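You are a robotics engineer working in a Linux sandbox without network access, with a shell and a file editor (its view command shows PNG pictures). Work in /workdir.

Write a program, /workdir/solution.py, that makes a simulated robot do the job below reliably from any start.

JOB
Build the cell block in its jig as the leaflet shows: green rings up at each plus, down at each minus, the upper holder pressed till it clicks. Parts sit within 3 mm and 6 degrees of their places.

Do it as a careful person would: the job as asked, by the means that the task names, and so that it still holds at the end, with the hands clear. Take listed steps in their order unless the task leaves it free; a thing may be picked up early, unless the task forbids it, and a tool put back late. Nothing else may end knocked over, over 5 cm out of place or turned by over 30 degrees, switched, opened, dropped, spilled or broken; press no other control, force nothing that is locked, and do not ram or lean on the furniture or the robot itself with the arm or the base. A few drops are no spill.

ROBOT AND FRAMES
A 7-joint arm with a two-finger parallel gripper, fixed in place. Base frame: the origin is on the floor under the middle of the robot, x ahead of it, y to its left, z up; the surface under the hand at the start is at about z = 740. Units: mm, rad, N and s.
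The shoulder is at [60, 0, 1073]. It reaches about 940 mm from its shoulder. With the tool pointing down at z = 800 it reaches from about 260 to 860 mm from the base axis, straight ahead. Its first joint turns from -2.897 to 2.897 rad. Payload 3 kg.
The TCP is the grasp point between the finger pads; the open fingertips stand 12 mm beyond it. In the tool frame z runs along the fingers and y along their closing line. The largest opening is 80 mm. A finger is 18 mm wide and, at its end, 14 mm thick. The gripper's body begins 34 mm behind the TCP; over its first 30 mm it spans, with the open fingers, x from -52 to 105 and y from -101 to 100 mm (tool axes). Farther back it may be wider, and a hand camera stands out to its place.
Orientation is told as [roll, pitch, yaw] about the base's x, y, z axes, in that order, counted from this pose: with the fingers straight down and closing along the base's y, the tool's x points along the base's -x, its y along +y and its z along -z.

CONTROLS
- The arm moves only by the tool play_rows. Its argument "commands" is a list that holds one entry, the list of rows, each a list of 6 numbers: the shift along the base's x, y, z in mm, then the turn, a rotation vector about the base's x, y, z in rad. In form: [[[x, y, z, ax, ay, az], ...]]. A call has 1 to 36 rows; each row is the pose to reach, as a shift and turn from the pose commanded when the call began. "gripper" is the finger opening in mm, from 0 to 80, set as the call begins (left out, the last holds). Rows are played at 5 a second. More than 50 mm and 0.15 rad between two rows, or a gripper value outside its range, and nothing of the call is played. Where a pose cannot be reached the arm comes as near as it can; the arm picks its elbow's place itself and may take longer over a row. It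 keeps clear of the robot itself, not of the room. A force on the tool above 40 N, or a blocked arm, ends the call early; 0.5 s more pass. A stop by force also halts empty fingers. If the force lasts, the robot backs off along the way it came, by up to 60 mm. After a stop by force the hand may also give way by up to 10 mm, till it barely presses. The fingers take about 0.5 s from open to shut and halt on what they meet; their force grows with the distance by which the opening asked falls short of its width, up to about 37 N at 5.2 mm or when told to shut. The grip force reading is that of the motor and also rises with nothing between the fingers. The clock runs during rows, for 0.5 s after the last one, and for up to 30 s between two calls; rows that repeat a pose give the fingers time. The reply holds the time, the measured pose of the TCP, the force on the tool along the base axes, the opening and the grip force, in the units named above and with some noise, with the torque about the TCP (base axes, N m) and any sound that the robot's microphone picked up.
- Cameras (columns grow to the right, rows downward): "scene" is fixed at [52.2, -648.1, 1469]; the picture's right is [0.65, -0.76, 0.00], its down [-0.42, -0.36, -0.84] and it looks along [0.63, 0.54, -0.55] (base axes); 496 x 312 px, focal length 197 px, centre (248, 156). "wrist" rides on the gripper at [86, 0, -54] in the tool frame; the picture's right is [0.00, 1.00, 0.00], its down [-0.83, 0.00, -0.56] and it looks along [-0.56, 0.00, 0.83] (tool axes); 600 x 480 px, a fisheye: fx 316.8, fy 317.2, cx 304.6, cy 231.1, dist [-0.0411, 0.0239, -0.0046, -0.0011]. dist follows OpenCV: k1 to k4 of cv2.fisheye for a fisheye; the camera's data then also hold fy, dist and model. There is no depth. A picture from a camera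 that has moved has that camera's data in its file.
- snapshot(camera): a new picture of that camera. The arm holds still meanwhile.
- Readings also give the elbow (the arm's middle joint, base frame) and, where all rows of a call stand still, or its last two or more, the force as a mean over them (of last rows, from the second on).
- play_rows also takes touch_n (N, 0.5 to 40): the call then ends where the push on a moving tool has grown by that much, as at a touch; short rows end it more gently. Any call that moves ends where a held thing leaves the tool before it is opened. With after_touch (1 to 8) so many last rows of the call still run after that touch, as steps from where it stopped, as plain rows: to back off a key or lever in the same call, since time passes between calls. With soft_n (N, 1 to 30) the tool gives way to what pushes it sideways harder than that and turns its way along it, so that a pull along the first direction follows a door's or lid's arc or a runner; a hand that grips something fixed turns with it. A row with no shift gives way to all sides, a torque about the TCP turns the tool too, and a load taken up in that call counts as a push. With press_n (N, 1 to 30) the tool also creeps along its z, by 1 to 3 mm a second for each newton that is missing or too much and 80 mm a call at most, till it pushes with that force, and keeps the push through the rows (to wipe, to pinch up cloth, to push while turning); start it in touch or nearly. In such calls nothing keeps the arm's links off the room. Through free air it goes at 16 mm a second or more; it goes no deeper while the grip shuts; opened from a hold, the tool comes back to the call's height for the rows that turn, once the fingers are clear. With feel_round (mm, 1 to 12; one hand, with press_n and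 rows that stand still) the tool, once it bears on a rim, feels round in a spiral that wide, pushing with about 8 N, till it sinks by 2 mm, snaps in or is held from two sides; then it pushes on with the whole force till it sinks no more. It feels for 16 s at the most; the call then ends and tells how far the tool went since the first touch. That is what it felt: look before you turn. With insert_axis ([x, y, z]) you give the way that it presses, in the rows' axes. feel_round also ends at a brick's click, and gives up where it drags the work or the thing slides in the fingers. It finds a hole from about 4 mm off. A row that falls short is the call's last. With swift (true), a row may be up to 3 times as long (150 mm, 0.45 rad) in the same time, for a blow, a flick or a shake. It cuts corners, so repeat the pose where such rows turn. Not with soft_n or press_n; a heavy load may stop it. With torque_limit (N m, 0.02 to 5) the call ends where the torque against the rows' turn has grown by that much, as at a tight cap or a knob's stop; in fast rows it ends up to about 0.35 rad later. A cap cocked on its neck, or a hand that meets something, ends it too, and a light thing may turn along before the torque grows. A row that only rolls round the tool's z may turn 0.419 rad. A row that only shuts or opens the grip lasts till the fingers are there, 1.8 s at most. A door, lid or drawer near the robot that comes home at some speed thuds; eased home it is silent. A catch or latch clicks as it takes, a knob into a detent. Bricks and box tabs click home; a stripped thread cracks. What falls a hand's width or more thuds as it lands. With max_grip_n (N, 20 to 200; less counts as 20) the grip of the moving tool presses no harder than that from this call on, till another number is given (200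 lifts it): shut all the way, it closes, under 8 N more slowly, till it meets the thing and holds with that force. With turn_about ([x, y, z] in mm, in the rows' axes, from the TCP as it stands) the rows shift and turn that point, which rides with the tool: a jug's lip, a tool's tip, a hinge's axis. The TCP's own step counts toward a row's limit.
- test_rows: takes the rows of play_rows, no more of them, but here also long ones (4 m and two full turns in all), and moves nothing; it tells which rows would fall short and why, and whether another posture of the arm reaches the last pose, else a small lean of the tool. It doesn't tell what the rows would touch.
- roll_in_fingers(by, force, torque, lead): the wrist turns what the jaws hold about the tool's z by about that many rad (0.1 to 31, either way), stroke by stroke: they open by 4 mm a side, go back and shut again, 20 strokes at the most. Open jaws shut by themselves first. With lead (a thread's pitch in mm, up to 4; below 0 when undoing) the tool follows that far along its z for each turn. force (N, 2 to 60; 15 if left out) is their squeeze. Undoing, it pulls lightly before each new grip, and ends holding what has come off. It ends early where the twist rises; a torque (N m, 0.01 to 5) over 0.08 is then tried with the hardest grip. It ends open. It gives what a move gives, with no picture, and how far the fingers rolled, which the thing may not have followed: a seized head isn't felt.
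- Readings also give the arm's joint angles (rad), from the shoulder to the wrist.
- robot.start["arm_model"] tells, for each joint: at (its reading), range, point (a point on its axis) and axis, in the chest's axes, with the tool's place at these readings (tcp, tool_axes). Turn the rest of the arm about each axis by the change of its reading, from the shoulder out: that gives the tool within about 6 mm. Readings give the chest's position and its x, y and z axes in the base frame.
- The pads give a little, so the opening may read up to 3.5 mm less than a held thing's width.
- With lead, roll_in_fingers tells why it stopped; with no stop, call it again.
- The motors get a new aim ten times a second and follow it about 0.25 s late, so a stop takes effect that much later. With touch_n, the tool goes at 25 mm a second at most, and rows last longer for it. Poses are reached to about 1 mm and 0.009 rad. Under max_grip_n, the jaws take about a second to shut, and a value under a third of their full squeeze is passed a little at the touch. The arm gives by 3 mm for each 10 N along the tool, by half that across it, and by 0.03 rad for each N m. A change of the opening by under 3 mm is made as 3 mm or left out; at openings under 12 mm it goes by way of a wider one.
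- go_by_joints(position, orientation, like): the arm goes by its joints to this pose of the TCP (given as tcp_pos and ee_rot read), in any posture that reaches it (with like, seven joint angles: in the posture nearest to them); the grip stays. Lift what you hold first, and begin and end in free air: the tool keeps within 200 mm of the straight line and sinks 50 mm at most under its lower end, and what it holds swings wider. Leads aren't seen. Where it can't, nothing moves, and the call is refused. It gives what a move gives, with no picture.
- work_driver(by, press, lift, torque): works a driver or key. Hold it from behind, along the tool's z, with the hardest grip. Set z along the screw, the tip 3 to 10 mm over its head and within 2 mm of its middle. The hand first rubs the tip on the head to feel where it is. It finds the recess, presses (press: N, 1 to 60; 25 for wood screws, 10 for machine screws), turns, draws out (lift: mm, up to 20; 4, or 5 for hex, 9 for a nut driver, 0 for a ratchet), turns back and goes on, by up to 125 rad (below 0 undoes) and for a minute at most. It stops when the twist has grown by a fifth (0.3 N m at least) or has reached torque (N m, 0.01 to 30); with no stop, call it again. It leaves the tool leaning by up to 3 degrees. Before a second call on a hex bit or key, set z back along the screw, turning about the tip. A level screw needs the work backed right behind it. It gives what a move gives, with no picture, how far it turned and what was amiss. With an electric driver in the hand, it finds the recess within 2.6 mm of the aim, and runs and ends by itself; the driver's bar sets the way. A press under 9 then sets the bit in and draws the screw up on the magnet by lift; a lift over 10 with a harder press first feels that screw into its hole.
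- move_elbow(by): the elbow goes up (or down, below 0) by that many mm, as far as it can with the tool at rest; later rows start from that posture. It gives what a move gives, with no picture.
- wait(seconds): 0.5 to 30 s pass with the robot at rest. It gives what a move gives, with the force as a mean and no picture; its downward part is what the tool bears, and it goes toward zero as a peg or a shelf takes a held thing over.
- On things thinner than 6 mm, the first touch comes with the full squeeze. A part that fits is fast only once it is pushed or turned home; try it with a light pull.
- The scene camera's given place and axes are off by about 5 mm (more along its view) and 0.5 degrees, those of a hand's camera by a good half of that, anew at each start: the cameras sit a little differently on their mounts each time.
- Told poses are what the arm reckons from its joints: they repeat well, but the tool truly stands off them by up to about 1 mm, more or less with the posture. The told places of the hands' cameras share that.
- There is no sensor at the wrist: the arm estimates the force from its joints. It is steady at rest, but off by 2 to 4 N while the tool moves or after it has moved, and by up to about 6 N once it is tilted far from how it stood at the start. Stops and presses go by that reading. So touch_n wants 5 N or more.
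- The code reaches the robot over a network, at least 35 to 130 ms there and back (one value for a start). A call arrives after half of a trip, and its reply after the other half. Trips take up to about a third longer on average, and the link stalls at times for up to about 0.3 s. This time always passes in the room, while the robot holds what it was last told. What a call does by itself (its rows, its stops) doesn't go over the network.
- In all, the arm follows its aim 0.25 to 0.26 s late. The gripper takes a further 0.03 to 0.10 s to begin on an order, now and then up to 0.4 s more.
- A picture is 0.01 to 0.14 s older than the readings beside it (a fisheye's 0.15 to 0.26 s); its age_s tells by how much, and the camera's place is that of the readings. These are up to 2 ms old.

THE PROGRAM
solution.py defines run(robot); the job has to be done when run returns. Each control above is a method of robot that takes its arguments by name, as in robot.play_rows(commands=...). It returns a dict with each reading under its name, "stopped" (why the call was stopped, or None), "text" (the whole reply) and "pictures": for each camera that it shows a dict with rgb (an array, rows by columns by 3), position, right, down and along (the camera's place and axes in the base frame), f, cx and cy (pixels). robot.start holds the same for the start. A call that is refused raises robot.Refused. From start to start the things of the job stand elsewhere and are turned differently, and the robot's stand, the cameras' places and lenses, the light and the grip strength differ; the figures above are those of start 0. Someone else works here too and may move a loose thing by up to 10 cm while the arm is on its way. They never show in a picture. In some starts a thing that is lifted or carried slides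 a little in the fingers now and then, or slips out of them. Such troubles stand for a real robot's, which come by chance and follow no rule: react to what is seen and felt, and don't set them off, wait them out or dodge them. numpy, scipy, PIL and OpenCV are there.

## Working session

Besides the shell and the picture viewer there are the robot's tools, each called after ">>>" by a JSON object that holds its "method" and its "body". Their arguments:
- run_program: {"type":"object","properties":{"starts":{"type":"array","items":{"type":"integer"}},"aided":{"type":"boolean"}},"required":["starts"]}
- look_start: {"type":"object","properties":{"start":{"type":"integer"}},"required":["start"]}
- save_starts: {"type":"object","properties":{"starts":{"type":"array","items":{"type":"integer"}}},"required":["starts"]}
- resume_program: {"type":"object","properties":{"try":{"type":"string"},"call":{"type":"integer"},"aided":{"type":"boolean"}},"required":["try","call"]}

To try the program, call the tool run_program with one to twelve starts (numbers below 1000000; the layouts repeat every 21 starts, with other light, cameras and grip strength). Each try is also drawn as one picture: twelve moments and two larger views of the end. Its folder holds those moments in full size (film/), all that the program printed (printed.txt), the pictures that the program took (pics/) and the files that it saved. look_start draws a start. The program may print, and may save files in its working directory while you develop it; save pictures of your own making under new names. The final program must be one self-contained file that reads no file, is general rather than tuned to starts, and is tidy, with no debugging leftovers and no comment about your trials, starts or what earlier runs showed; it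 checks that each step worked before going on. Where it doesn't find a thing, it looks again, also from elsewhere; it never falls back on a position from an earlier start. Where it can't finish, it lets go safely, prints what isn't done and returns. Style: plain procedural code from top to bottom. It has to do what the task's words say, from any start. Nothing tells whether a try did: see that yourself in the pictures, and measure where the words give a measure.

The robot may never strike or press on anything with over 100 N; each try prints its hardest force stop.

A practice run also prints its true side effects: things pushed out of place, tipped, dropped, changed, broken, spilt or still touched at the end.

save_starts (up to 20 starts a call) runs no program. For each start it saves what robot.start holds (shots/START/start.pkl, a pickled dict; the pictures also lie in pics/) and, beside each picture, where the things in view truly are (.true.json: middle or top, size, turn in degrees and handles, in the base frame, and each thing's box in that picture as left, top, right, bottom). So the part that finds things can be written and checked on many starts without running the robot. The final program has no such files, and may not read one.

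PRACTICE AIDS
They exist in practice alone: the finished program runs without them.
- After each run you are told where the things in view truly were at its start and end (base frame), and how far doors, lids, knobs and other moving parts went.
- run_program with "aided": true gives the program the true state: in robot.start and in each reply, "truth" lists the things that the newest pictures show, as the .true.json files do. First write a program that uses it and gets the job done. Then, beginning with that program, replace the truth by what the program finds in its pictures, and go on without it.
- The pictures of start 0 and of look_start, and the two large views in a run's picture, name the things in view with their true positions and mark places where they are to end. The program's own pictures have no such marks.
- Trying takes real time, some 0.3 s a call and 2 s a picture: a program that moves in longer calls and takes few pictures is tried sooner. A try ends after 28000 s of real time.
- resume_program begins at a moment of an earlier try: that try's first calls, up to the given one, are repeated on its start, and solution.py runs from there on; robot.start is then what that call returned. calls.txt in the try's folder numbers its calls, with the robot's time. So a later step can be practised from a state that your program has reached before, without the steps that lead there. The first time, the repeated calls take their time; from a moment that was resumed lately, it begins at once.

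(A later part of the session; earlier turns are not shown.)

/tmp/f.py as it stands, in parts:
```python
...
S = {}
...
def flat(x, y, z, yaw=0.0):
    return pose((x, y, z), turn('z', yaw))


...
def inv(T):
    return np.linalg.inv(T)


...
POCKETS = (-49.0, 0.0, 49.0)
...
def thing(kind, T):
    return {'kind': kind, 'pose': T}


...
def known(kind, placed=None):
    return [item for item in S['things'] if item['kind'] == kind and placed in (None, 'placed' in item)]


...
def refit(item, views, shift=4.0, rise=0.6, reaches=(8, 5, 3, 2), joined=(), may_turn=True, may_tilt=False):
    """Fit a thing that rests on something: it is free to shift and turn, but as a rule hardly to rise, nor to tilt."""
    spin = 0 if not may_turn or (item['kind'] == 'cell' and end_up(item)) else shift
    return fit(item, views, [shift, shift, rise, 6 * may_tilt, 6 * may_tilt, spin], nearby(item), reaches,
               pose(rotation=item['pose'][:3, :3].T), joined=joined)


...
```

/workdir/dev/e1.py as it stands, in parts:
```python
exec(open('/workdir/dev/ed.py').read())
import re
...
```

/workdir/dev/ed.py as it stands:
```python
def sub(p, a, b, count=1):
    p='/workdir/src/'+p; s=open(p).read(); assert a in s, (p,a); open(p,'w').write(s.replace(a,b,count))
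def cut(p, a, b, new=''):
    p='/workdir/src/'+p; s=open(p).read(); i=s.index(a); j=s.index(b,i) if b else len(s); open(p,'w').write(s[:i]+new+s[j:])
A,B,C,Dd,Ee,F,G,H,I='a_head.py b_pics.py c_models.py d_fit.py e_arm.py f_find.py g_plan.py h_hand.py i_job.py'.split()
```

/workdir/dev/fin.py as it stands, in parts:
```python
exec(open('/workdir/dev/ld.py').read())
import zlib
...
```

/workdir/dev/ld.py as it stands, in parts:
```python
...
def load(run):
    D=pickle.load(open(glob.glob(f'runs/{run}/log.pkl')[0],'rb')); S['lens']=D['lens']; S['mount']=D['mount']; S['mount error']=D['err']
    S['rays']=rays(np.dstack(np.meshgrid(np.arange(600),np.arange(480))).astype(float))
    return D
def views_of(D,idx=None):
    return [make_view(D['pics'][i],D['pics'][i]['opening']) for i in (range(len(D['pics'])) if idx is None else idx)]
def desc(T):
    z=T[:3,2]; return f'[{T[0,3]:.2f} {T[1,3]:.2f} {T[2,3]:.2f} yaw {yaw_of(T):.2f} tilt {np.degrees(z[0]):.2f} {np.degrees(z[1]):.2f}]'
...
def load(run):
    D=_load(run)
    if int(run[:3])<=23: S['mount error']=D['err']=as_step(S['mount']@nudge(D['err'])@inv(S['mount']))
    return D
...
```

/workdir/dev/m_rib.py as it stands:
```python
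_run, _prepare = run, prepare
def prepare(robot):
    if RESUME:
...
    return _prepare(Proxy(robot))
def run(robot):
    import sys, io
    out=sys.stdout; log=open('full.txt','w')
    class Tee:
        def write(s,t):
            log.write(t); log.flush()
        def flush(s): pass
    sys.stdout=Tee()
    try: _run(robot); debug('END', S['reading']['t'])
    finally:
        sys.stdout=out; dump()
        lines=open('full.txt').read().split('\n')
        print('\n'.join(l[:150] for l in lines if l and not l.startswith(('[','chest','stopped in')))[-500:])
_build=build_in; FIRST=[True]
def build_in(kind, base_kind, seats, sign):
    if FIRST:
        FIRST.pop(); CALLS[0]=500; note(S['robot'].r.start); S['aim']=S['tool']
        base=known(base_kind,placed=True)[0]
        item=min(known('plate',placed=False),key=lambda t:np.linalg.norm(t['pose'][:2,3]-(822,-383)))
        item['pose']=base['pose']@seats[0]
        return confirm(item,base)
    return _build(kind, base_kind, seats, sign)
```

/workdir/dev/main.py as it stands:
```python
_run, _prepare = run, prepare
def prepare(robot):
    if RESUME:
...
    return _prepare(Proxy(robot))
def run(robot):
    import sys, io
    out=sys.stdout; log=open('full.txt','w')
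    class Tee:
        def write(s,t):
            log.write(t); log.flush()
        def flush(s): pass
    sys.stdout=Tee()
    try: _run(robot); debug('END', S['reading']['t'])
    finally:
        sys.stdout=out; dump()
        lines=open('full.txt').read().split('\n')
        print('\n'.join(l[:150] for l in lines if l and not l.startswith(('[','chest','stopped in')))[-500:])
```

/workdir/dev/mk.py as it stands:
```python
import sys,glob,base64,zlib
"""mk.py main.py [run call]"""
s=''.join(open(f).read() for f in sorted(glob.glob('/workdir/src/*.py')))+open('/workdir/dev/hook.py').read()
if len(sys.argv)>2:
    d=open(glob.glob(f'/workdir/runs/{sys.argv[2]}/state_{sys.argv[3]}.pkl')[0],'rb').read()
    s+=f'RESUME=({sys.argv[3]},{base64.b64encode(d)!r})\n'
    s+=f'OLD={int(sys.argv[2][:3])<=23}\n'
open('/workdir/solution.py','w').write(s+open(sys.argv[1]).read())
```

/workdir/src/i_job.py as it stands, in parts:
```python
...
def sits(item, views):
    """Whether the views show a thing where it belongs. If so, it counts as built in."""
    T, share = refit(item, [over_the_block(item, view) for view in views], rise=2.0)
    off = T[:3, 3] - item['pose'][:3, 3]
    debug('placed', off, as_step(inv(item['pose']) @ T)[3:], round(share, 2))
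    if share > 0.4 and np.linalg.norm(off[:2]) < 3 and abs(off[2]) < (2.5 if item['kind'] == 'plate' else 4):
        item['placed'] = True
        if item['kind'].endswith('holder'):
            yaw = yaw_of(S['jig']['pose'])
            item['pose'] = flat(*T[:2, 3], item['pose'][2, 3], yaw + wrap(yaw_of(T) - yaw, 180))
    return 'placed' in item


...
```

```bash
cd /workdir && cat > dev/t201.py <<'EOF'
import re,sys
exec(open('/workdir/dev/ld.py').read())
debug=lambda *a:None
def test(run,groups):
    D=load(run)
    for idx in groups:
        V=views_of(D,idx); S['things']=D['pics'][idx[-1]]['things']
        up=known('upper holder')[0]; n=len(known('plate',placed=True))
        S['things']=[t for t in S['things'] if 'placed' in t]
        p=thing('plate',up['pose']@flat(POCKETS[n],0,11.7))
        T,s=refit(p,V,rise=2.0); U,su=refit(up,V,1.0,2.0); W,sw=refit(p,V,rise=2.0,may_tilt=True)
        print(run,idx,'z %.1f holder z %.1f rel %.1f | tilt'%(T[2,3]-p['pose'][2,3],U[2,3]-up['pose'][2,3],T[2,3]-p['pose'][2,3]-U[2,3]+up['pose'][2,3]),np.degrees(W[:2,2]).round(1),'z %.1f'%(W[2,3]-p['pose'][2,3]),'%.2f %.2f'%(s,sw),flush=True)
if sys.argv[1]=='rib':
    test('071_start90',[[16],[16,17,18,19,20]]); test('073_start90',[[0],[0,1,2,3,4],[20,21,22]])
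else:
  for f in sorted(glob.glob(f'runs/{sys.argv[1]}_start*/full.txt')):
    t=open(f).read()
    if 'STEP nickel plate 1' not in t: continue
    t=t[t.index('STEP nickel plate 1'):]
    test(f.split('/')[1],[[int(k)] for k in re.findall(r' p(\d+)\] placed',t)])
EOF
python dev/t201.py rib; (python dev/t201.py 062 > dev/o0.txt & python dev/t201.py 060 > dev/o1.txt; wait); cat dev/o0.txt dev/o1.txt | python -c "
import sys,re,numpy as np
R=np.array([[float(x) for x in re.findall(r'-?\d+\.\d*',l.split(' z ',1)[1])] for l in sys.stdin]); np.set_printoptions(precision=2,suppress=True)
print(len(R),'cols z hz rel tx ty z s sw'); print(R.mean(0)); print(R.std(0)); print(R.min(0)); print(R.max(0))"
```

```text
071_start90 [16] z 4.6 holder z -0.2 rel 4.8 | tilt [0.8 5.3] z 3.5 0.89 0.93
071_start90 [16, 17, 18, 19, 20] z 3.2 holder z -0.3 rel 3.5 | tilt [-0.8  4.2] z 2.1 0.80 0.94
073_start90 [0] z 3.4 holder z -0.7 rel 4.2 | tilt [0.1 4.3] z 2.8 0.86 0.96
073_start90 [0, 1, 2, 3, 4] z 2.5 holder z -0.2 rel 2.8 | tilt [-0.4  4.2] z 2.4 0.78 0.93
073_start90 [20, 21, 22] z 2.4 holder z -0.8 rel 3.1 | tilt [-1.2  4.3] z 2.0 0.87 0.95
75 cols z hz rel tx ty z s sw
[ 0.43  0.61 -0.19  0.01  0.89  0.6   0.76  0.84]
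[0.43 0.49 0.75 0.49 0.91 0.66 0.34 0.27]
[-0.1 -0.6 -2.6 -0.9 -1.2 -2.8  0.   0. ]
[2.3  2.6  1.9  2.7  5.5  2.1  0.96 0.97]
```

```bash
cd /workdir && cat dev/o0.txt dev/o1.txt | awk '{print}' | python -c "
import sys,re,numpy as np
L=[l for l in sys.stdin]
R=np.array([[float(x) for x in re.findall(r'-?\d+\.\d*',l.split(' z ',1)[1])] for l in L])
t=np.hypot(R[:,3],R[:,4])
for k in np.argsort(-t)[:7]: print(L[k].strip())
print('low share:',(R[:,6]<.4).sum(),(R[:,7]<.4).sum())
for k in np.flatnonzero(R[:,6]<.4)[:4]: print(L[k].strip())"
cat > dev/t202.py <<'EOF'
exec(open('/workdir/dev/ld.py').read())
for run,groups in (('071_start90',[[17,18,19,20]]),('073_start90',[[1,2,3,4],[20,21,22]])):
    D=load(run)
    for idx in groups:
        V=views_of(D,idx); S['things']=[t for t in D['pics'][idx[-1]]['things'] if 'placed' in t]
        p=known('plate')[0]; W,s=refit(p,V,rise=2.0,may_tilt=True); print('seated plate, several views',desc(inv(p['pose'])@W),round(s,2))
EOF
python dev/t202.py
```

```text
062_start106 [91] z 0.0 holder z 0.4 rel -0.4 | tilt [2.7 5.5] z -2.8 0.00 0.52
062_start106 [104] z 0.0 holder z 0.7 rel -0.7 | tilt [1.8 1.2] z -0.1 0.00 0.93
060_start92 [144] z 0.7 holder z 0.3 rel 0.4 | tilt [0.2 1.9] z 1.1 0.74 0.87
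060_start95 [89] z 0.6 holder z 0.6 rel 0.0 | tilt [0.3 1.8] z 0.9 0.78 0.94
062_start109 [100] z 1.1 holder z -0.2 rel 1.3 | tilt [0.  1.8] z 1.3 0.67 0.94
062_start112 [117] z 0.9 holder z 0.8 rel 0.1 | tilt [-0.5  1.7] z 1.3 0.88 0.94
062_start115 [96] z 0.5 holder z 0.8 rel -0.3 | tilt [0.1 1.7] z 0.7 0.75 0.94
low share: 12 7
062_start106 [91] z 0.0 holder z 0.4 rel -0.4 | tilt [2.7 5.5] z -2.8 0.00 0.52
062_start106 [95] z 0.0 holder z 1.2 rel -1.2 | tilt [0. 0.] z 0.0 0.00 0.00
062_start106 [100] z 0.0 holder z 0.3 rel -0.3 | tilt [0.5 0. ] z -0.0 0.00 0.83
062_start106 [104] z 0.0 holder z 0.7 rel -0.7 | tilt [1.8 1.2] z -0.1 0.00 0.93
seated plate, several views [-0.97 -0.24 1.37 yaw -0.05 tilt 1.66 0.11] 0.94
seated plate, several views [-1.07 -0.16 1.62 yaw -0.05 tilt 1.54 0.02] 0.94
seated plate, several views [-0.94 -0.25 0.87 yaw -0.11 tilt 1.08 -0.27] 0.95
```

```bash
cd /workdir && awk '/STEP nickel plate 1/{f=1} f' runs/062_start106/full.txt | grep -E "placed|STEP|base|plate:|down" | cut -c1-110; cat dev/o0.txt dev/o1.txt | grep " 0.00 " | cut -c1-30 | tr '\n' ';'
```

```text
[393 p82] STEP nickel plate 1
[395 p83] base [ 0.59  0.03  0.29  0.    0.   -0.07] 0.98
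[411 p86] base [ 0.   -0.5   0.3   0.    0.   -0.01] 0.94
[418 p86] down [-0.2   0.13 -2.94 -0.03  0.29 -0.12] [0.1, -0.5, -0.7]
[420 p87] base [ 0.    0.24 -0.07  0.    0.    0.05] 0.94
[427 p87] down [ 0.01 -0.17 -3.51  0.03 -0.05  0.13] [-0.4, -0.7, 0.3]
[429 p88] base [ 0.    0.13  0.24  0.    0.   -0.04] 0.9
[436 p88] down [-0.6  -0.11 -2.61  0.12 -0.14  0.14] [-0.3, 0.0, 0.9]
[438 p89] base [-0.   -0.03  0.18  0.    0.   -0.01] 0.94
[445 p89] down [ 0.4  -0.21 -3.16  0.13  0.16 -0.01] [-0.5, -0.3, -0.2]
[447 p90] base [-0.   -0.02  0.11  0.    0.   -0.03] 1.0
[454 p90] down [ 0.14 -0.16  0.16  0.01 -0.07 -0.04] [-2.4, -0.7, 3.0]
[458 p91] placed [0. 0. 0.] [ 0.  0. -0.] 0.0
[460 p92] base [0.01 0.16 0.21 0.   0.   0.04] 0.99
[466 p95] placed [-0.36 -0.44  0.66] [ 0.    0.   -0.08] 0.81
[466 p95] STEP nickel plate 2
[468 p96] base [0.05 0.01 0.2  0.   0.   0.01] 0.98
[478 p99] base [-0.25 -0.49  0.26  0.    0.    0.13] 0.94
[485 p99] down [-0.39 -0.35  0.27  0.22 -0.26  0.17] [0.4, 1.9, 3.9]
[489 p100] placed [0. 0. 0.] [0. 0. 0.] 0.0
[491 p101] base [ 0.04  0.5  -0.09  0.    0.   -0.17] 1.0
[497 p104] placed [-0.41 -0.65  0.55] [ 0.    0.   -0.13] 0.8
[497 p104] STEP nickel plate 3
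[499 p105] base [ 0.35 -0.09  0.26  0.    0.   -0.03] 0.99
[509 p108] base [-0.07 -0.01  0.08  0.    0.    0.07] 0.98
[516 p108] down [-0.31  0.3  -2.82 -0.31 -0.22 -0.2 ] [-1.2, -0.4, 0.7]
[518 p109] base [ 0.37  0.22  0.37  0.    0.   -0.04] 1.0
[525 p109] down [ 0.02 -0.12 -3.04  0.02  0.08 -0.12] [-1.6, 1.5, 2.2]
[527 p110] base [-0.2   0.06  0.17  0.    0.    0.11] 0.93
[534 p110] down [-0.56 -0.63 -2.75 -0.69 -0.07 -0.09] [-0.7, -0.5, 2.7]
[536 p111] base [ 0.18  0.1   0.41  0.    0.   -0.05] 0.89
[543 p111] down [ 0.64 -0.25 -2.8  -0.04  0.2  -0.2 ] [-1.9, 0.4, -0.4]
[545 p112] base [-0.06  0.17  0.24  0.    0.   -0.11] 0.93
[552 p112] down [-0.09 -0.47  0.13 -0.01 -0.41 -0.32] [-3.0, 0.6, 3.4]
[556 p113] placed [0. 0. 0.] [0. 0. 0.] 0.0
[558 p114] base [-0.23 -0.36  0.05  0.    0.    0.07] 0.99
[564 p117] placed [-0.25 -0.03  0.68] [0.   0.   0.35] 0.88
062_start106 [91] z 0.0 holder;062_start106 [95] z 0.0 holder;062_start106 [100] z 0.0 holde;062_start106 [104] z 0.0 holde;062_start106 [113] z 0.0 holde;062_start107 [119] z 0.0 holde;062_start114 [84] z 0.0 holder;062_start116 [102] z 0.0 holde;060_start90 [104] z 0.0 holder;060_start90 [113] z 0.0 holder;060_start93 [89] z 0.0 holder ;060_start93 [93] z 0.0 holder ;
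```

```bash
cd /workdir && python - <<'EOF'
exec(open('/workdir/dev/ed.py').read())
sub(I,"(2.5 if item['kind'] == 'plate' else 4)","(2 if item['kind'] == 'plate' else 4)")
EOF
python dev/mk.py dev/m_rib.py 071_start90 470
```

```text
(no output)
```

>>> {"method": "resume_program", "body": {"try": "071_start90", "call": 500}}

```text
start 90: the program ran to its end; ended at 1292 s after 195 calls; force stops 0; side effects: none; picture: runs/074_start90/film.png
truly, at the start (base frame, mm): black lower holder middle [833.0, 221.0, 776.0], turned 7.0 degrees; green sensing board middle [620.0, 547.0, 781.0], turned -18.0 degrees; banded cell middle [828.0, -166.0, 775.0], turned 46.0 degrees; banded cell middle [700.0, -233.0, 781.0], turned -61.0 degrees; banded cell middle [712.0, -297.0, 781.0], turned 80.0 degrees; banded cell middle [674.0, -271.0, 781.0], turned 33.0 degrees; banded cell middle [820.0, -114.0, 775.0], turned -169.0 degrees; banded cell middle [551.0, 290.0, 775.0], turned 8.0 degrees; banded cell middle [725.0, -195.0, 781.0], turned -155.0 degrees; banded cell middle [763.0, 346.0, 781.0], turned -166.0 degrees; banded cell middle [761.0, 392.0, 781.0], turned 100.0 degrees; banded cell middle [584.0, 457.0, 775.0], turned -31.0 degrees; banded cell middle [715.0, 390.0, 781.0], turned 53.0 degrees; banded cell middle [759.0, 438.0, 781.0], turned 6.0 degrees; tabbed nickel plate middle [903.0, -196.0, 750.0], turned -33.0 degrees; tabbed nickel plate middle [822.0, -383.0, 750.0], turned -62.0 degrees
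truly, at the end (base frame, mm): black lower holder middle [645.0, 99.0, 786.0], turned -90.0 degrees; banded cell middle [627.0, 112.0, 787.0], turned -48.0 degrees; banded cell middle [627.0, 136.0, 787.0], turned -162.0 degrees; banded cell middle [627.0, 38.0, 787.0], turned 152.0 degrees; banded cell middle [627.0, 87.0, 787.0], turned -53.0 degrees; banded cell middle [627.0, 161.0, 787.0], turned -75.0 degrees; banded cell middle [662.0, 38.0, 787.0], turned 80.0 degrees; tabbed nickel plate middle [644.0, 148.0, 835.0], turned -90.0 degrees; tabbed nickel plate middle [644.0, 99.0, 835.0], turned -90.0 degrees; tabbed nickel plate middle [645.0, 50.0, 835.0], turned -90.0 degrees; blue upper holder middle [645.0, 99.0, 821.0], turned -90.0 degrees; yellow cell caddy middle [719.0, -246.0, 752.0], turned -124.0 degrees; yellow cell caddy middle [738.0, 391.0, 752.0], turned -88.0 degrees
nickel plate 2: the plate does not sit in its place
nickel plate 2: the plate is not in the fingers as it should be
The cell block is built.
```

```bash
cd /workdir && grep -v "settled\|base" runs/074_start90/full.txt | cut -c1-150 | head -50
```

```text
[470 p-1] CHECKPOINT 
[470 p-1] STEP nickel plate 2
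[502 p0] placed [-0.63 -1.96  3.37] [ 0.    0.   -0.46] 0.89
[510 p4] placed [-0.42 -1.38  2.81] [ 0.    0.   -0.39] 0.8
nickel plate 2: the plate does not sit in its place
[537 p16] stray [306.72 201.9  765.  ] plate [288.99 175.48 747.34 yaw 89.97 tilt -20.59 -1.53] [0.26, 0.27, 0.27, 0.27, 0.27, 0.27]
[540 p16] straight [0.417, -0.199, 0.0, 2.435, -0.002, 0.904, 0.002] [-0.47  0.23 -0.2 ]
[546 p19] stray [ 306.72 -208.1   765.  ] plate [292.66 -211.66 733.56 yaw 0.22 tilt -8.50 0.49] [0.27, 0.27, 0.27, 0.27, 0.27, 0.27]
[552 p22] placed [-0.14 -1.79  2.31] [ 0.    0.   -0.18] 0.87
[552 p22] stray [644.3   99.03 832.48] plate [644.25 97.26 826.42 yaw 89.21 tilt -1.31 4.28] [0.0, 0.95, 0.95, 0.0, 0.95, 0.95]
[552 p22] CHECKPOINT stock
[552 p22] STEP nickel plate 2
[554 p23] PART plate [ 673.38 -428.33  740.4 ] [74.78 -6.75  1.84] [ 0.    0.   15.58]
[556 p24] locate plate [-0.19 -0.    0.52] 0.96
[558 p25] locate plate [-0.48 -0.03 -0.6 ] 0.94
[558 p25] locate plate [ 0.2   0.05 -0.11] 0.96
[562 p25] pick plate [ 0.04  0.12 -0.21 -0.08 -0.01  0.2 ] width 0.9 39.2
[565 p26] grip [-0.08  0.24 -0.55 -0.13  1.44  0.28] [0.0, -0.06, -0.12, -0.12, -0.12, -0.12, -0.12, -0.12, -0.12, 0.88, 0.88]
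[569 p27] grip [ 0. -0.  0. -0.  0. -0.] [0.0, -0.06, -0.12, -0.12, -0.12, -0.12, -0.12, -0.12, -0.12, -0.12, -0.12]
nickel plate 2: the plate is not in the fingers as it should be
[576 p27] landed [-0.23 -0.01 -1.48 -0.1  -0.34 -0.  ] [-0.7, 1.2, -0.1]
[603 p39] stray [300.73 253.69 765.  ] plate [292.56 222.72 744.59 yaw -0.63 tilt 16.97 2.38] [0.28, 0.3, 0.3, 0.29, 0.29, 0.28]
[606 p39] straight [0.433, -0.197, 0.049, 2.433, 0.009, 0.906, -0.007] [ 0.2  -0.02  0.1 ]
[612 p42] stray [ 300.73 -254.31  765.  ] plate [292.77 -240.46 742.30 yaw 0.08 tilt -11.74 -0.13] [0.27, 0.27, 0.27, 0.27, 0.27, 0.27]
[618 p45] placed [ 0.91 -1.52  2.29] [ 0.    0.   -0.36] 0.88
[618 p45] stray [643.79  99.08 832.48] plate [644.76 97.64 826.66 yaw 89.11 tilt 1.08 -3.74] [0.96, 0.96, 0.0, 0.96, 0.96, 0.0]
[618 p45] stray [645.17  98.95 833.4 ] plate [644.78 97.62 826.25 yaw 89.13 tilt -1.08 3.74] [0.96, 0.96, 0.0, 0.96, 0.96, 0.0]
[618 p45] CHECKPOINT stock
[618 p45] STEP nickel plate 2
[620 p46] PART plate [644.78  97.62 826.25] [89.17 -3.74 -1.08] [-0.  0. 15.]
[622 p47] locate plate [0.13 0.26 0.7 ] 0.95
[624 p48] locate plate [-0.85 -0.15 -0.07] 0.9
[624 p48] locate plate [ 0.59  0.24 -0.53] 0.74
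[631 p48] pick plate [ 0.47 -0.36 -0.44 -0.04 -0.06 -0.1 ] width 0.9 39.1
[634 p49] grip [-0.84  0.03  0.    0.02  0.14  0.03] [0.89, 0.83, 0.77, -0.12, -0.12, -0.12, -0.12, 0.77, 0.77, 0.77, 0.77]
[641 p49] down [ 0.49 -0.51 -3.63  0.24  0.32  0.03] [-1.2, 0.2, -3.2]
[643 p50] grip [-0.04 -0.02 -0.   -0.02  0.08  0.07] [0.94, 0.94, 0.88, 0.88, -0.12, -0.12, -0.12, 0.82, 0.88, 0.88, 0.82]
[649 p50] down [ 0.16 -0.13 -3.3   0.12  0.28  0.09] [0.5, 0.9, -0.6]
[651 p51] grip [-0.   -0.02  0.    0.11  0.1  -0.01] [1.0, 0.94, 0.88, 0.88, -0.12, -0.12, -0.12, 0.88, 0.88, 0.88, 0.88]
[657 p51] down [-0.44 -0.24 -0.32  0.11 -0.02  0.04] [1.2, 0.7, -0.7]
[661 p52] placed [0. 0. 0.] [ 0.  0. -0.] 0.0
[669 p56] placed [-0.54 -0.36  0.94] [ 0.    0.   -0.01] 0.85
[669 p56] CHECKPOINT 
[669 p56] STEP nickel plate 3
[671 p57] PART plate [491.93 356.71 739.77] [75.11  0.    0.  ] [-0.  0. 15.]
[673 p58] locate plate [-0.05  0.71  1.2 ] 0.94
[675 p59] locate plate [-0.13 -0.18 -0.31] 0.94
[675 p59] locate plate [ 0.09  0.16 -0.15] 0.94
[678 p59] pick plate [-0.04 -0.16 -0.09  0.23  0.11  0.16] width 0.9 38.7
[681 p60] grip [-0.4   0.1   0.    0.12 -0.07 -0.3 ] [1.0, 0.94, 0.88, 0.88, -0.12, -0.12, -0.12, 0.88, 0.88, 0.88, 0.88]
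```

```bash
cd /workdir; ls; wc -l src/*.py; cat src/i_job.py
```

```text
dev
pics
runs
shots
solution.py
src
src_023
src_026
src_031
src_037
src_045
src_050
src_059
src_062
src_067
start0
  100 src/a_head.py
   91 src/b_pics.py
   78 src/c_models.py
  207 src/d_fit.py
  188 src/e_arm.py
  298 src/f_find.py
  216 src/g_plan.py
  416 src/h_hand.py
  268 src/i_job.py
 1862 total


# ---------------------------------------------------------------- the job

def leaflet_steps(signs):
    """What is built in, in order: a name, the kind of part, what it goes on, its poses there, and a cell's sign."""
    steps = [('lower holder', 'lower holder', 'jig', [flat(0, 0, 1.8, yaw) for yaw in (0, 180)], 1)]
    for sign, mark in ((1, 'plus'), (-1, 'minus')):
        steps += [(f'{mark} cell in the {row} row, column {column + 1}', 'cell', 'lower holder',
                   [flat(COLUMNS[column], v, 36.9, yaw) @ pose(rotation=turn('x', 90 - 90 * sign))
                    for yaw in range(0, 360, 15)], sign)
                  for row, v in (('far', 17.5), ('near', -17.5)) for column in range(6) if signs[column] == sign]
    steps += [('board', 'board', 'lower holder', [flat(0, 0, 2, yaw) for yaw in (0, 180)], 1),
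              ('upper holder', 'upper holder', 'lower holder', [flat(0, 0, 62.6, yaw) for yaw in (0, 180)], 1)]
    return steps + [(f'nickel plate {k + 1}', 'plate', 'upper holder', [flat(u, 0, 11.7, yaw) for yaw in (0, 180)], 1)
                    for k, u in enumerate(POCKETS)]


def inspect_board(board):
    """Look at one face of the board from two sides, and measure its upper edge and its stand."""
    middle = move(board['pose'], (0, 0, 25))
    yaw = bearing(middle) + wrap(yaw_of(board['pose']) + 90 - bearing(middle), 180)
    views = [look_from(within_reach(facing(middle, yaw + side, 230, 35))) for side in (-30, 30)]
    locate(board, views)
    height = TABLE + 7.5 * (board['pose'][2, 3] > TABLE + 4)
    if in_its_stand(board):
        fits = [refit(thing('stand', board['pose'] @ pose((u, 0, -7.5))), views, reaches=(12, 6, 3, 2))
                for u in (0, -15, 15, -30, 30)]
        S['stand']['pose'], _ = max(fits, key=lambda result: result[1])
    T, _ = fit(board, views, [2, 2, 0.3, 1.5, 0, 1], nearby(board), (5, 3, 2))
    debug('inspect', as_step(inv(board['pose']) @ T), as_step(inv(T) @ S['stand']['pose']))
    board['pose'] = levelled(T @ pose((0, 0, 60)), height)


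def choose_part(kind, seats, sign):
    """A loose part for these seats and the grasp for it. The farthest part that will do goes first."""
    parts = sorted(known(kind, placed=False), key=lambda item: -radius(item['pose'][:3, 3]))
    if not parts:
        raise Trouble(f'no {kind} was found')
    for item in parts:
        if end_up(item) == sign:
            if kind == 'board':
                inspect_board(item)
            hold = choose_grasp(item, seats, grasps(item))
            if hold is not None:
                return item, hold
    # A cell that stands the other way up is turned over only if it is not needed as it is.
    spare = [item for item in parts if end_up(item) != -sign or kind == 'plate'
             or kind == 'cell' and sum(end_up(other) == -sign for other in known(kind)) > PARTS[kind] / 2]
    if not spare:
        raise Trouble(f'no {kind} for this place was found')
    item = min(spare, key=lambda item: (-sign * end_up(item), radius(item['pose'][:3, 3])))
    if kind != 'board':
        bring_nearer(item, sign)
        return None, None
    hold = choose_grasp(item, on_the_mat(item, 1) if end_up(item) else across_the_block(), grasps(item, roughly=True))
    propped = abs(item['pose'][2, 1]) < 0.975
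    if not end_up(item) and (hold is None or propped and choose_drag(item)[0] is not None):
        drag_into_the_open(item)
    return item, hold


def press_home(holder, along=0.0):
    """Press on the upper holder with the shut fingers, steering it to the middle of the block, till it clicks.

    If it does not, its pose is left as it was seen, so that it can be taken off again.
    """
    glide(raised(S['aim'], 25))
    seen, share = refit(thing(holder['kind'], raised(holder['pose'], 4)), [look()], 2.0, 3.0)
    off = (seen - known('lower holder')[0]['pose'])[:3, 3]
    debug('resting', np.r_[off[:2], seen[2, 3] - holder['pose'][2, 3]], round(share, 2))
    if share < 0.4:
        raise Trouble('the upper holder does not sit on the cells')
    if seen[2, 3] > holder['pose'][2, 3] + 8.5:
        holder['pose'] = seen
        return
    T = tool_pose(move(levelled(seen, holder['pose'][2, 3]), (along, 0, 23.7)), angles_of(S['aim'])[0])
    middle = pose(-off * (1, 1, 0)) @ T
    fingers(0)
    glide(raised(T, 10), pace=8, touch_n=12)
    settle(raised(T, 10), 0.4)
    rest, goal = S['reading']['contact_force'][2], None
    for height in range(3, -14, -2):
        stopped = follow([raised(T, height)] * 3)
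        push, tip = S['reading']['contact_force'][2] - rest, S['tool'][:3, 3]
        debug('press', height, (S['tool'] - middle)[:3, 3], S['reading']['contact_force'])
        if stopped or S['latched'] or push > 30:
            break
        if goal is None:
            # The holder follows the fingers, and these drift away from the robot as the arm presses.
            goal = tip - off - 0.8 * unit(tip - SHOULDER)
        if push > 3:
            T = pose((goal - tip) * (0.7, 0.7, 0)) @ T
    for pace in (2, 5):
        if not S['latched']:
            glide(raised(T, 10))
            push_down(raised(T, -20), 38, pace)
            debug('hard press', (S['tool'] - middle)[:3, 3], S['reading']['contact_force'])
    glide(raised(middle, 15), pace=8)
    if not S['latched']:
        holder['pose'] = seen


def sits(item, views):
    """Whether the views show a thing where it belongs. If so, it counts as built in."""
    T, share = refit(item, [over_the_block(item, view) for view in views], rise=2.0)
    off = T[:3, 3] - item['pose'][:3, 3]
    debug('placed', off, as_step(inv(item['pose']) @ T)[3:], round(share, 2))
    if share > 0.4 and np.linalg.norm(off[:2]) < 3 and abs(off[2]) < (2 if item['kind'] == 'plate' else 4):
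        item['placed'] = True
        if item['kind'].endswith('holder'):
            yaw = yaw_of(S['jig']['pose'])
            item['pose'] = flat(*T[:2, 3], item['pose'][2, 3], yaw + wrap(yaw_of(T) - yaw, 180))
    return 'placed' in item


def inspect_block(holder):
    """Look straight down on the block, and measure where it stands."""
    middle = np.r_[holder['pose'][:2, 3], TABLE + 82]
    yaw = bearing(middle) + 30 + wrap(yaw_of(holder['pose']) - bearing(middle) - 30, 180)
    view = look_from(facing(middle, yaw, 170, 25), gripper=80.0)
    measure_base(holder, view)
    S['jig']['pose'], _ = refit(S['jig'], [view], 1.0, 0.3, (5, 3, 2), may_turn=False)
    return view


def confirm(item, base):
    """Check by sight, if need be from several sides, that a thing sits where it was put."""
    glide(raised(S['aim'], 25))
    views, middle, seat = [look()], item['pose'][:3, 3], inv(base['pose']) @ item['pose']
    if sits(item, views):
        return
    views += [inspect_block(base)] + look_round(middle)
    item['pose'] = base['pose'] @ seat
    if not sits(item, views):
        raise Trouble(f"the {item['kind']} does not sit in its place")


def build_in(kind, base_kind, seats, sign):
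    base = known(base_kind, placed=True)[0]
    straighten_arm()
    if kind in ('upper holder', 'plate'):
        inspect_block(base)
    for _ in range(2):
        item, hold = choose_part(kind, [base['pose'] @ seat for seat in seats], sign)
        if hold is not None:
            break
    else:
        raise Trouble(f'the {kind} cannot be gripped')
    debug('PART', kind, item['pose'][:3, 3], angles_of(tool_on(item, hold)), inv(hold['grip'])[:3, 3])
    for _ in range(3):
        pick(item, hold)
        lift()
        if kind == 'board' and not end_up(item):
            take_by_its_faces(item)
        if kind == 'board' and not hold['drop']:
            regrip_board(item)
        if kind == 'upper holder':
            S['latched'] = False
        insert(item, base, seats)
        let_go()
        if kind == 'upper holder' and not S['latched']:
            press_home(item)
        if kind != 'upper holder' or S['latched']:
            return confirm(item, base)
        print('The upper holder has not clicked; it is taken off and set on again.')
    raise Trouble('the upper holder does not click')


def check_catch():
    """If the upper holder has let go since it was pressed home, press it again, between the tabs of two plates."""
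    holder = known('upper holder')[0]
    for along in (-24.5, 24.5):
        if not S['latched']:
            inspect_block(holder)
            press_home(holder, along)
    if not S['latched']:
        raise Trouble('the upper holder has come loose')


def clear_hand():
    """After a step went wrong: put down what is still held, and raise the hand."""
    item = S['held']
    if item is not None and S['reading']['opening'] > max(0.2, item['hold']['width'] - 4):
        try:
            glide(above(S['aim']), pace=12)
            item['pose'] = S['aim'] @ item['grip']
            land(item, on_the_mat(item, end_up(item)))
        except Trouble:
            if S['held'] is not None:
                push_down(raised(S['aim'], TABLE - S['aim'][2, 3]), 8, 5)
    S['held'] = None
    fingers(min(80, max(S['reading']['opening'] + 8, 14)))
    follow(leg(S['aim'], above(S['aim']), 12))
    follow(leg(S['aim'], tool_pose(polar(560, bearing(S['aim'][:3, 3]), 980), angles_of(S['aim'])[0]), 25))


def prepare(robot):
    """Find the jig, calibrate on it and survey the bench; returns the steps to do."""
    S.update(robot=robot, held=None, latched=False, tried=[], surveys=-1)
    note(robot.start)
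    S['aim'] = S['tool']
    learn_camera(robot.start['pictures']['wrist'], S['tool'])
    jig = S['jig'] = find_jig(make_view(robot.start['pictures']['wrist'], robot.start['opening']))
    straighten_arm()
    steps = leaflet_steps(read_marks(jig, calibrate(jig)))
    jig['placed'], S['things'] = True, [jig]
    take_stock()
    return steps


def look_in_seat(kind, base_kind, seats):
    """Look for a missing part in its seat, and tell whether it is there. Elsewhere on the block it counts as loose."""
    item = thing(kind, known(base_kind, placed=True)[0]['pose'] @ seats[0])
    middle, block = item['pose'][:3, 3], S['jig']['pose'][:3, 3]
    S['things'] = [other for other in S['things']
                   if 'placed' in other or other['kind'] != kind or np.linalg.norm(other['pose'][:3, 3] - middle) > 10]
    if not missing(kind):
        return False
    views = look_round(middle)
    if kind != 'upper holder' and sits(item, views):
        S['things'].append(item)
        return True
    if kind == 'cell':
        add_cells_in_the_block(views)
    on_top = [(move(S['jig']['pose'], (u, 0, 85)), block[2] + 72) for u in (0, -60, 60)]
    for point, floor in [(middle + (0, 0, 8), move(item['pose'], cloud(kind))[:, 2].min())] + on_top:
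        if missing(kind):
            add_stray(kind, views, point, floor)
    return False


def do_step(name, kind, base_kind, seats, sign):
    """Do one step; after a mishap, take stock anew and try again."""
    for attempt in range(12):
        try:
            if attempt:
                clear_hand()
                take_stock()
                if look_in_seat(kind, base_kind, seats):
                    return
                for cell in known('cell', placed=False):
                    if within(S['jig'], cell['pose'][:3, 3], (90, 40)):
                        move_aside(cell, on_the_mat(cell, end_up(cell)))
                debug(checkpoint('stock'))
            debug('STEP', name)
            return build_in(kind, base_kind, seats, sign)
        except (Trouble, S['robot'].Refused) as trouble:
            print(f'{name}: {trouble}')
    raise Trouble(f'gave up on the {name}')


def run(robot):
    steps = [('whole block',)]
    try:
        steps = prepare(robot)
        while steps:
            debug(checkpoint(steps=steps))
            do_step(*steps[0])
            steps.pop(0)
        check_catch()
        print('The cell block is built.')
    except Exception as trouble:
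        print(f'Stopped: {trouble}. Not done:', '; '.join(step[0] for step in steps) or 'click of the upper holder')
    try:
        clear_hand()
    except (Trouble, robot.Refused) as trouble:
        print(f'The hand could not be cleared: {trouble}')
```

```bash
cd /workdir; cat dev/m_rib.py; cat dev/mk.py; cat dev/final.py; cat dev/ed.py; ls runs | tail -30
```

```text
_run, _prepare = run, prepare
def prepare(robot):
    if RESUME:
        restore(robot); S.setdefault('latched',any(t['kind']=='upper holder' and 'placed' in t for t in S['things'])); S.setdefault('tried',[]); return S['steps']
    return _prepare(Proxy(robot))
def run(robot):
    import sys, io
    out=sys.stdout; log=open('full.txt','w')
    class Tee:
        def write(s,t):
            log.write(t); log.flush()
        def flush(s): pass
    sys.stdout=Tee()
    try: _run(robot); debug('END', S['reading']['t'])
    finally:
        sys.stdout=out; dump()
        lines=open('full.txt').read().split('\n')
        print('\n'.join(l[:150] for l in lines if l and not l.startswith(('[','chest','stopped in')))[-500:])
_build=build_in; FIRST=[True]
def build_in(kind, base_kind, seats, sign):
    if FIRST:
        FIRST.pop(); CALLS[0]=500; note(S['robot'].r.start); S['aim']=S['tool']
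        base=known(base_kind,placed=True)[0]
        item=min(known('plate',placed=False),key=lambda t:np.linalg.norm(t['pose'][:2,3]-(822,-383)))
        item['pose']=base['pose']@seats[0]
        return confirm(item,base)
    return _build(kind, base_kind, seats, sign)
import sys,glob,base64,zlib
"""mk.py main.py [run call]"""
s=''.join(open(f).read() for f in sorted(glob.glob('/workdir/src/*.py')))+open('/workdir/dev/hook.py').read()
if len(sys.argv)>2:
    d=open(glob.glob(f'/workdir/runs/{sys.argv[2]}/state_{sys.argv[3]}.pkl')[0],'rb').read()
    s+=f'RESUME=({sys.argv[3]},{base64.b64encode(d)!r})\n'
    s+=f'OLD={int(sys.argv[2][:3])<=23}\n'
open('/workdir/solution.py','w').write(s+open(sys.argv[1]).read())
"""final.py [out]: the build without debug lines"""
import glob,re,ast,sys,builtins
s='\n\n'.join(open(f).read().strip('\n')+'\n' for f in sorted(glob.glob('/workdir/src/*.py')))
s=''.join(l for l in s.splitlines(True) if not l.lstrip().startswith('debug('))
s=re.sub(r'\n{4,}','\n\n\n',s)
tree=ast.parse(s)
loads={n.id for n in ast.walk(tree) if isinstance(n,ast.Name) and isinstance(n.ctx,ast.Load)}
top=set()
for n in tree.body:
    if isinstance(n,(ast.FunctionDef,ast.ClassDef)): top.add(n.name)
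    elif isinstance(n,(ast.Import,ast.ImportFrom)): top|={a.asname or a.name for a in n.names}
    elif isinstance(n,ast.Assign): top|={m.id for t in n.targets for m in ast.walk(t) if isinstance(m,ast.Name)}
print('unused top:',top-loads-{'run'})
for f in tree.body:
    if isinstance(f,ast.FunctionDef):
        st={n.id for n in ast.walk(f) if isinstance(n,ast.Name) and isinstance(n.ctx,ast.Store)}|{a.arg for n in ast.walk(f) if isinstance(n,ast.arguments) for a in n.args+([n.vararg] if n.vararg else [])+([n.kwarg] if n.kwarg else [])}|{n.name for n in ast.walk(f) if isinstance(n,(ast.FunctionDef,ast.ExceptHandler)) and n is not f and n.name}
        ld={n.id for n in ast.walk(f) if isinstance(n,ast.Name) and isinstance(n.ctx,ast.Load)}
        if st-ld-{'_'}: print('unused in',f.name,st-ld-{'_'})
        if ld-st-top-set(dir(builtins)): print('UNDEFINED in',f.name,ld-st-top-set(dir(builtins)))
        if st&top: print('shadow in',f.name,st&top)
for i,l in enumerate(s.split('\n'),1):
    if len(l)>120: print('long',i,len(l))
print(len(s.split('\n')),'lines', 'debug' in s, 'desc(' in s)
open(sys.argv[1] if len(sys.argv)>1 else '/workdir/solution.py','w').write(s)
def sub(p, a, b, count=1):
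    p='/workdir/src/'+p; s=open(p).read(); assert a in s, (p,a); open(p,'w').write(s.replace(a,b,count))
def cut(p, a, b, new=''):
    p='/workdir/src/'+p; s=open(p).read(); i=s.index(a); j=s.index(b,i) if b else len(s); open(p,'w').write(s[:i]+new+s[j:])
A,B,C,Dd,Ee,F,G,H,I='a_head.py b_pics.py c_models.py d_fit.py e_arm.py f_find.py g_plan.py h_hand.py i_job.py'.split()
063_start104
063_start117
063_start118
063_start119
063_start120
063_start121
063_start122
063_start123
064_start122
065_start121
066_start118
067_start124
067_start125
067_start126
067_start127
067_start128
067_start129
067_start130
067_start131
067_start132
067_start133
067_start134
067_start135
068_start135
069_start115
070_start135
071_start90
072_start90
073_start90
074_start90
```

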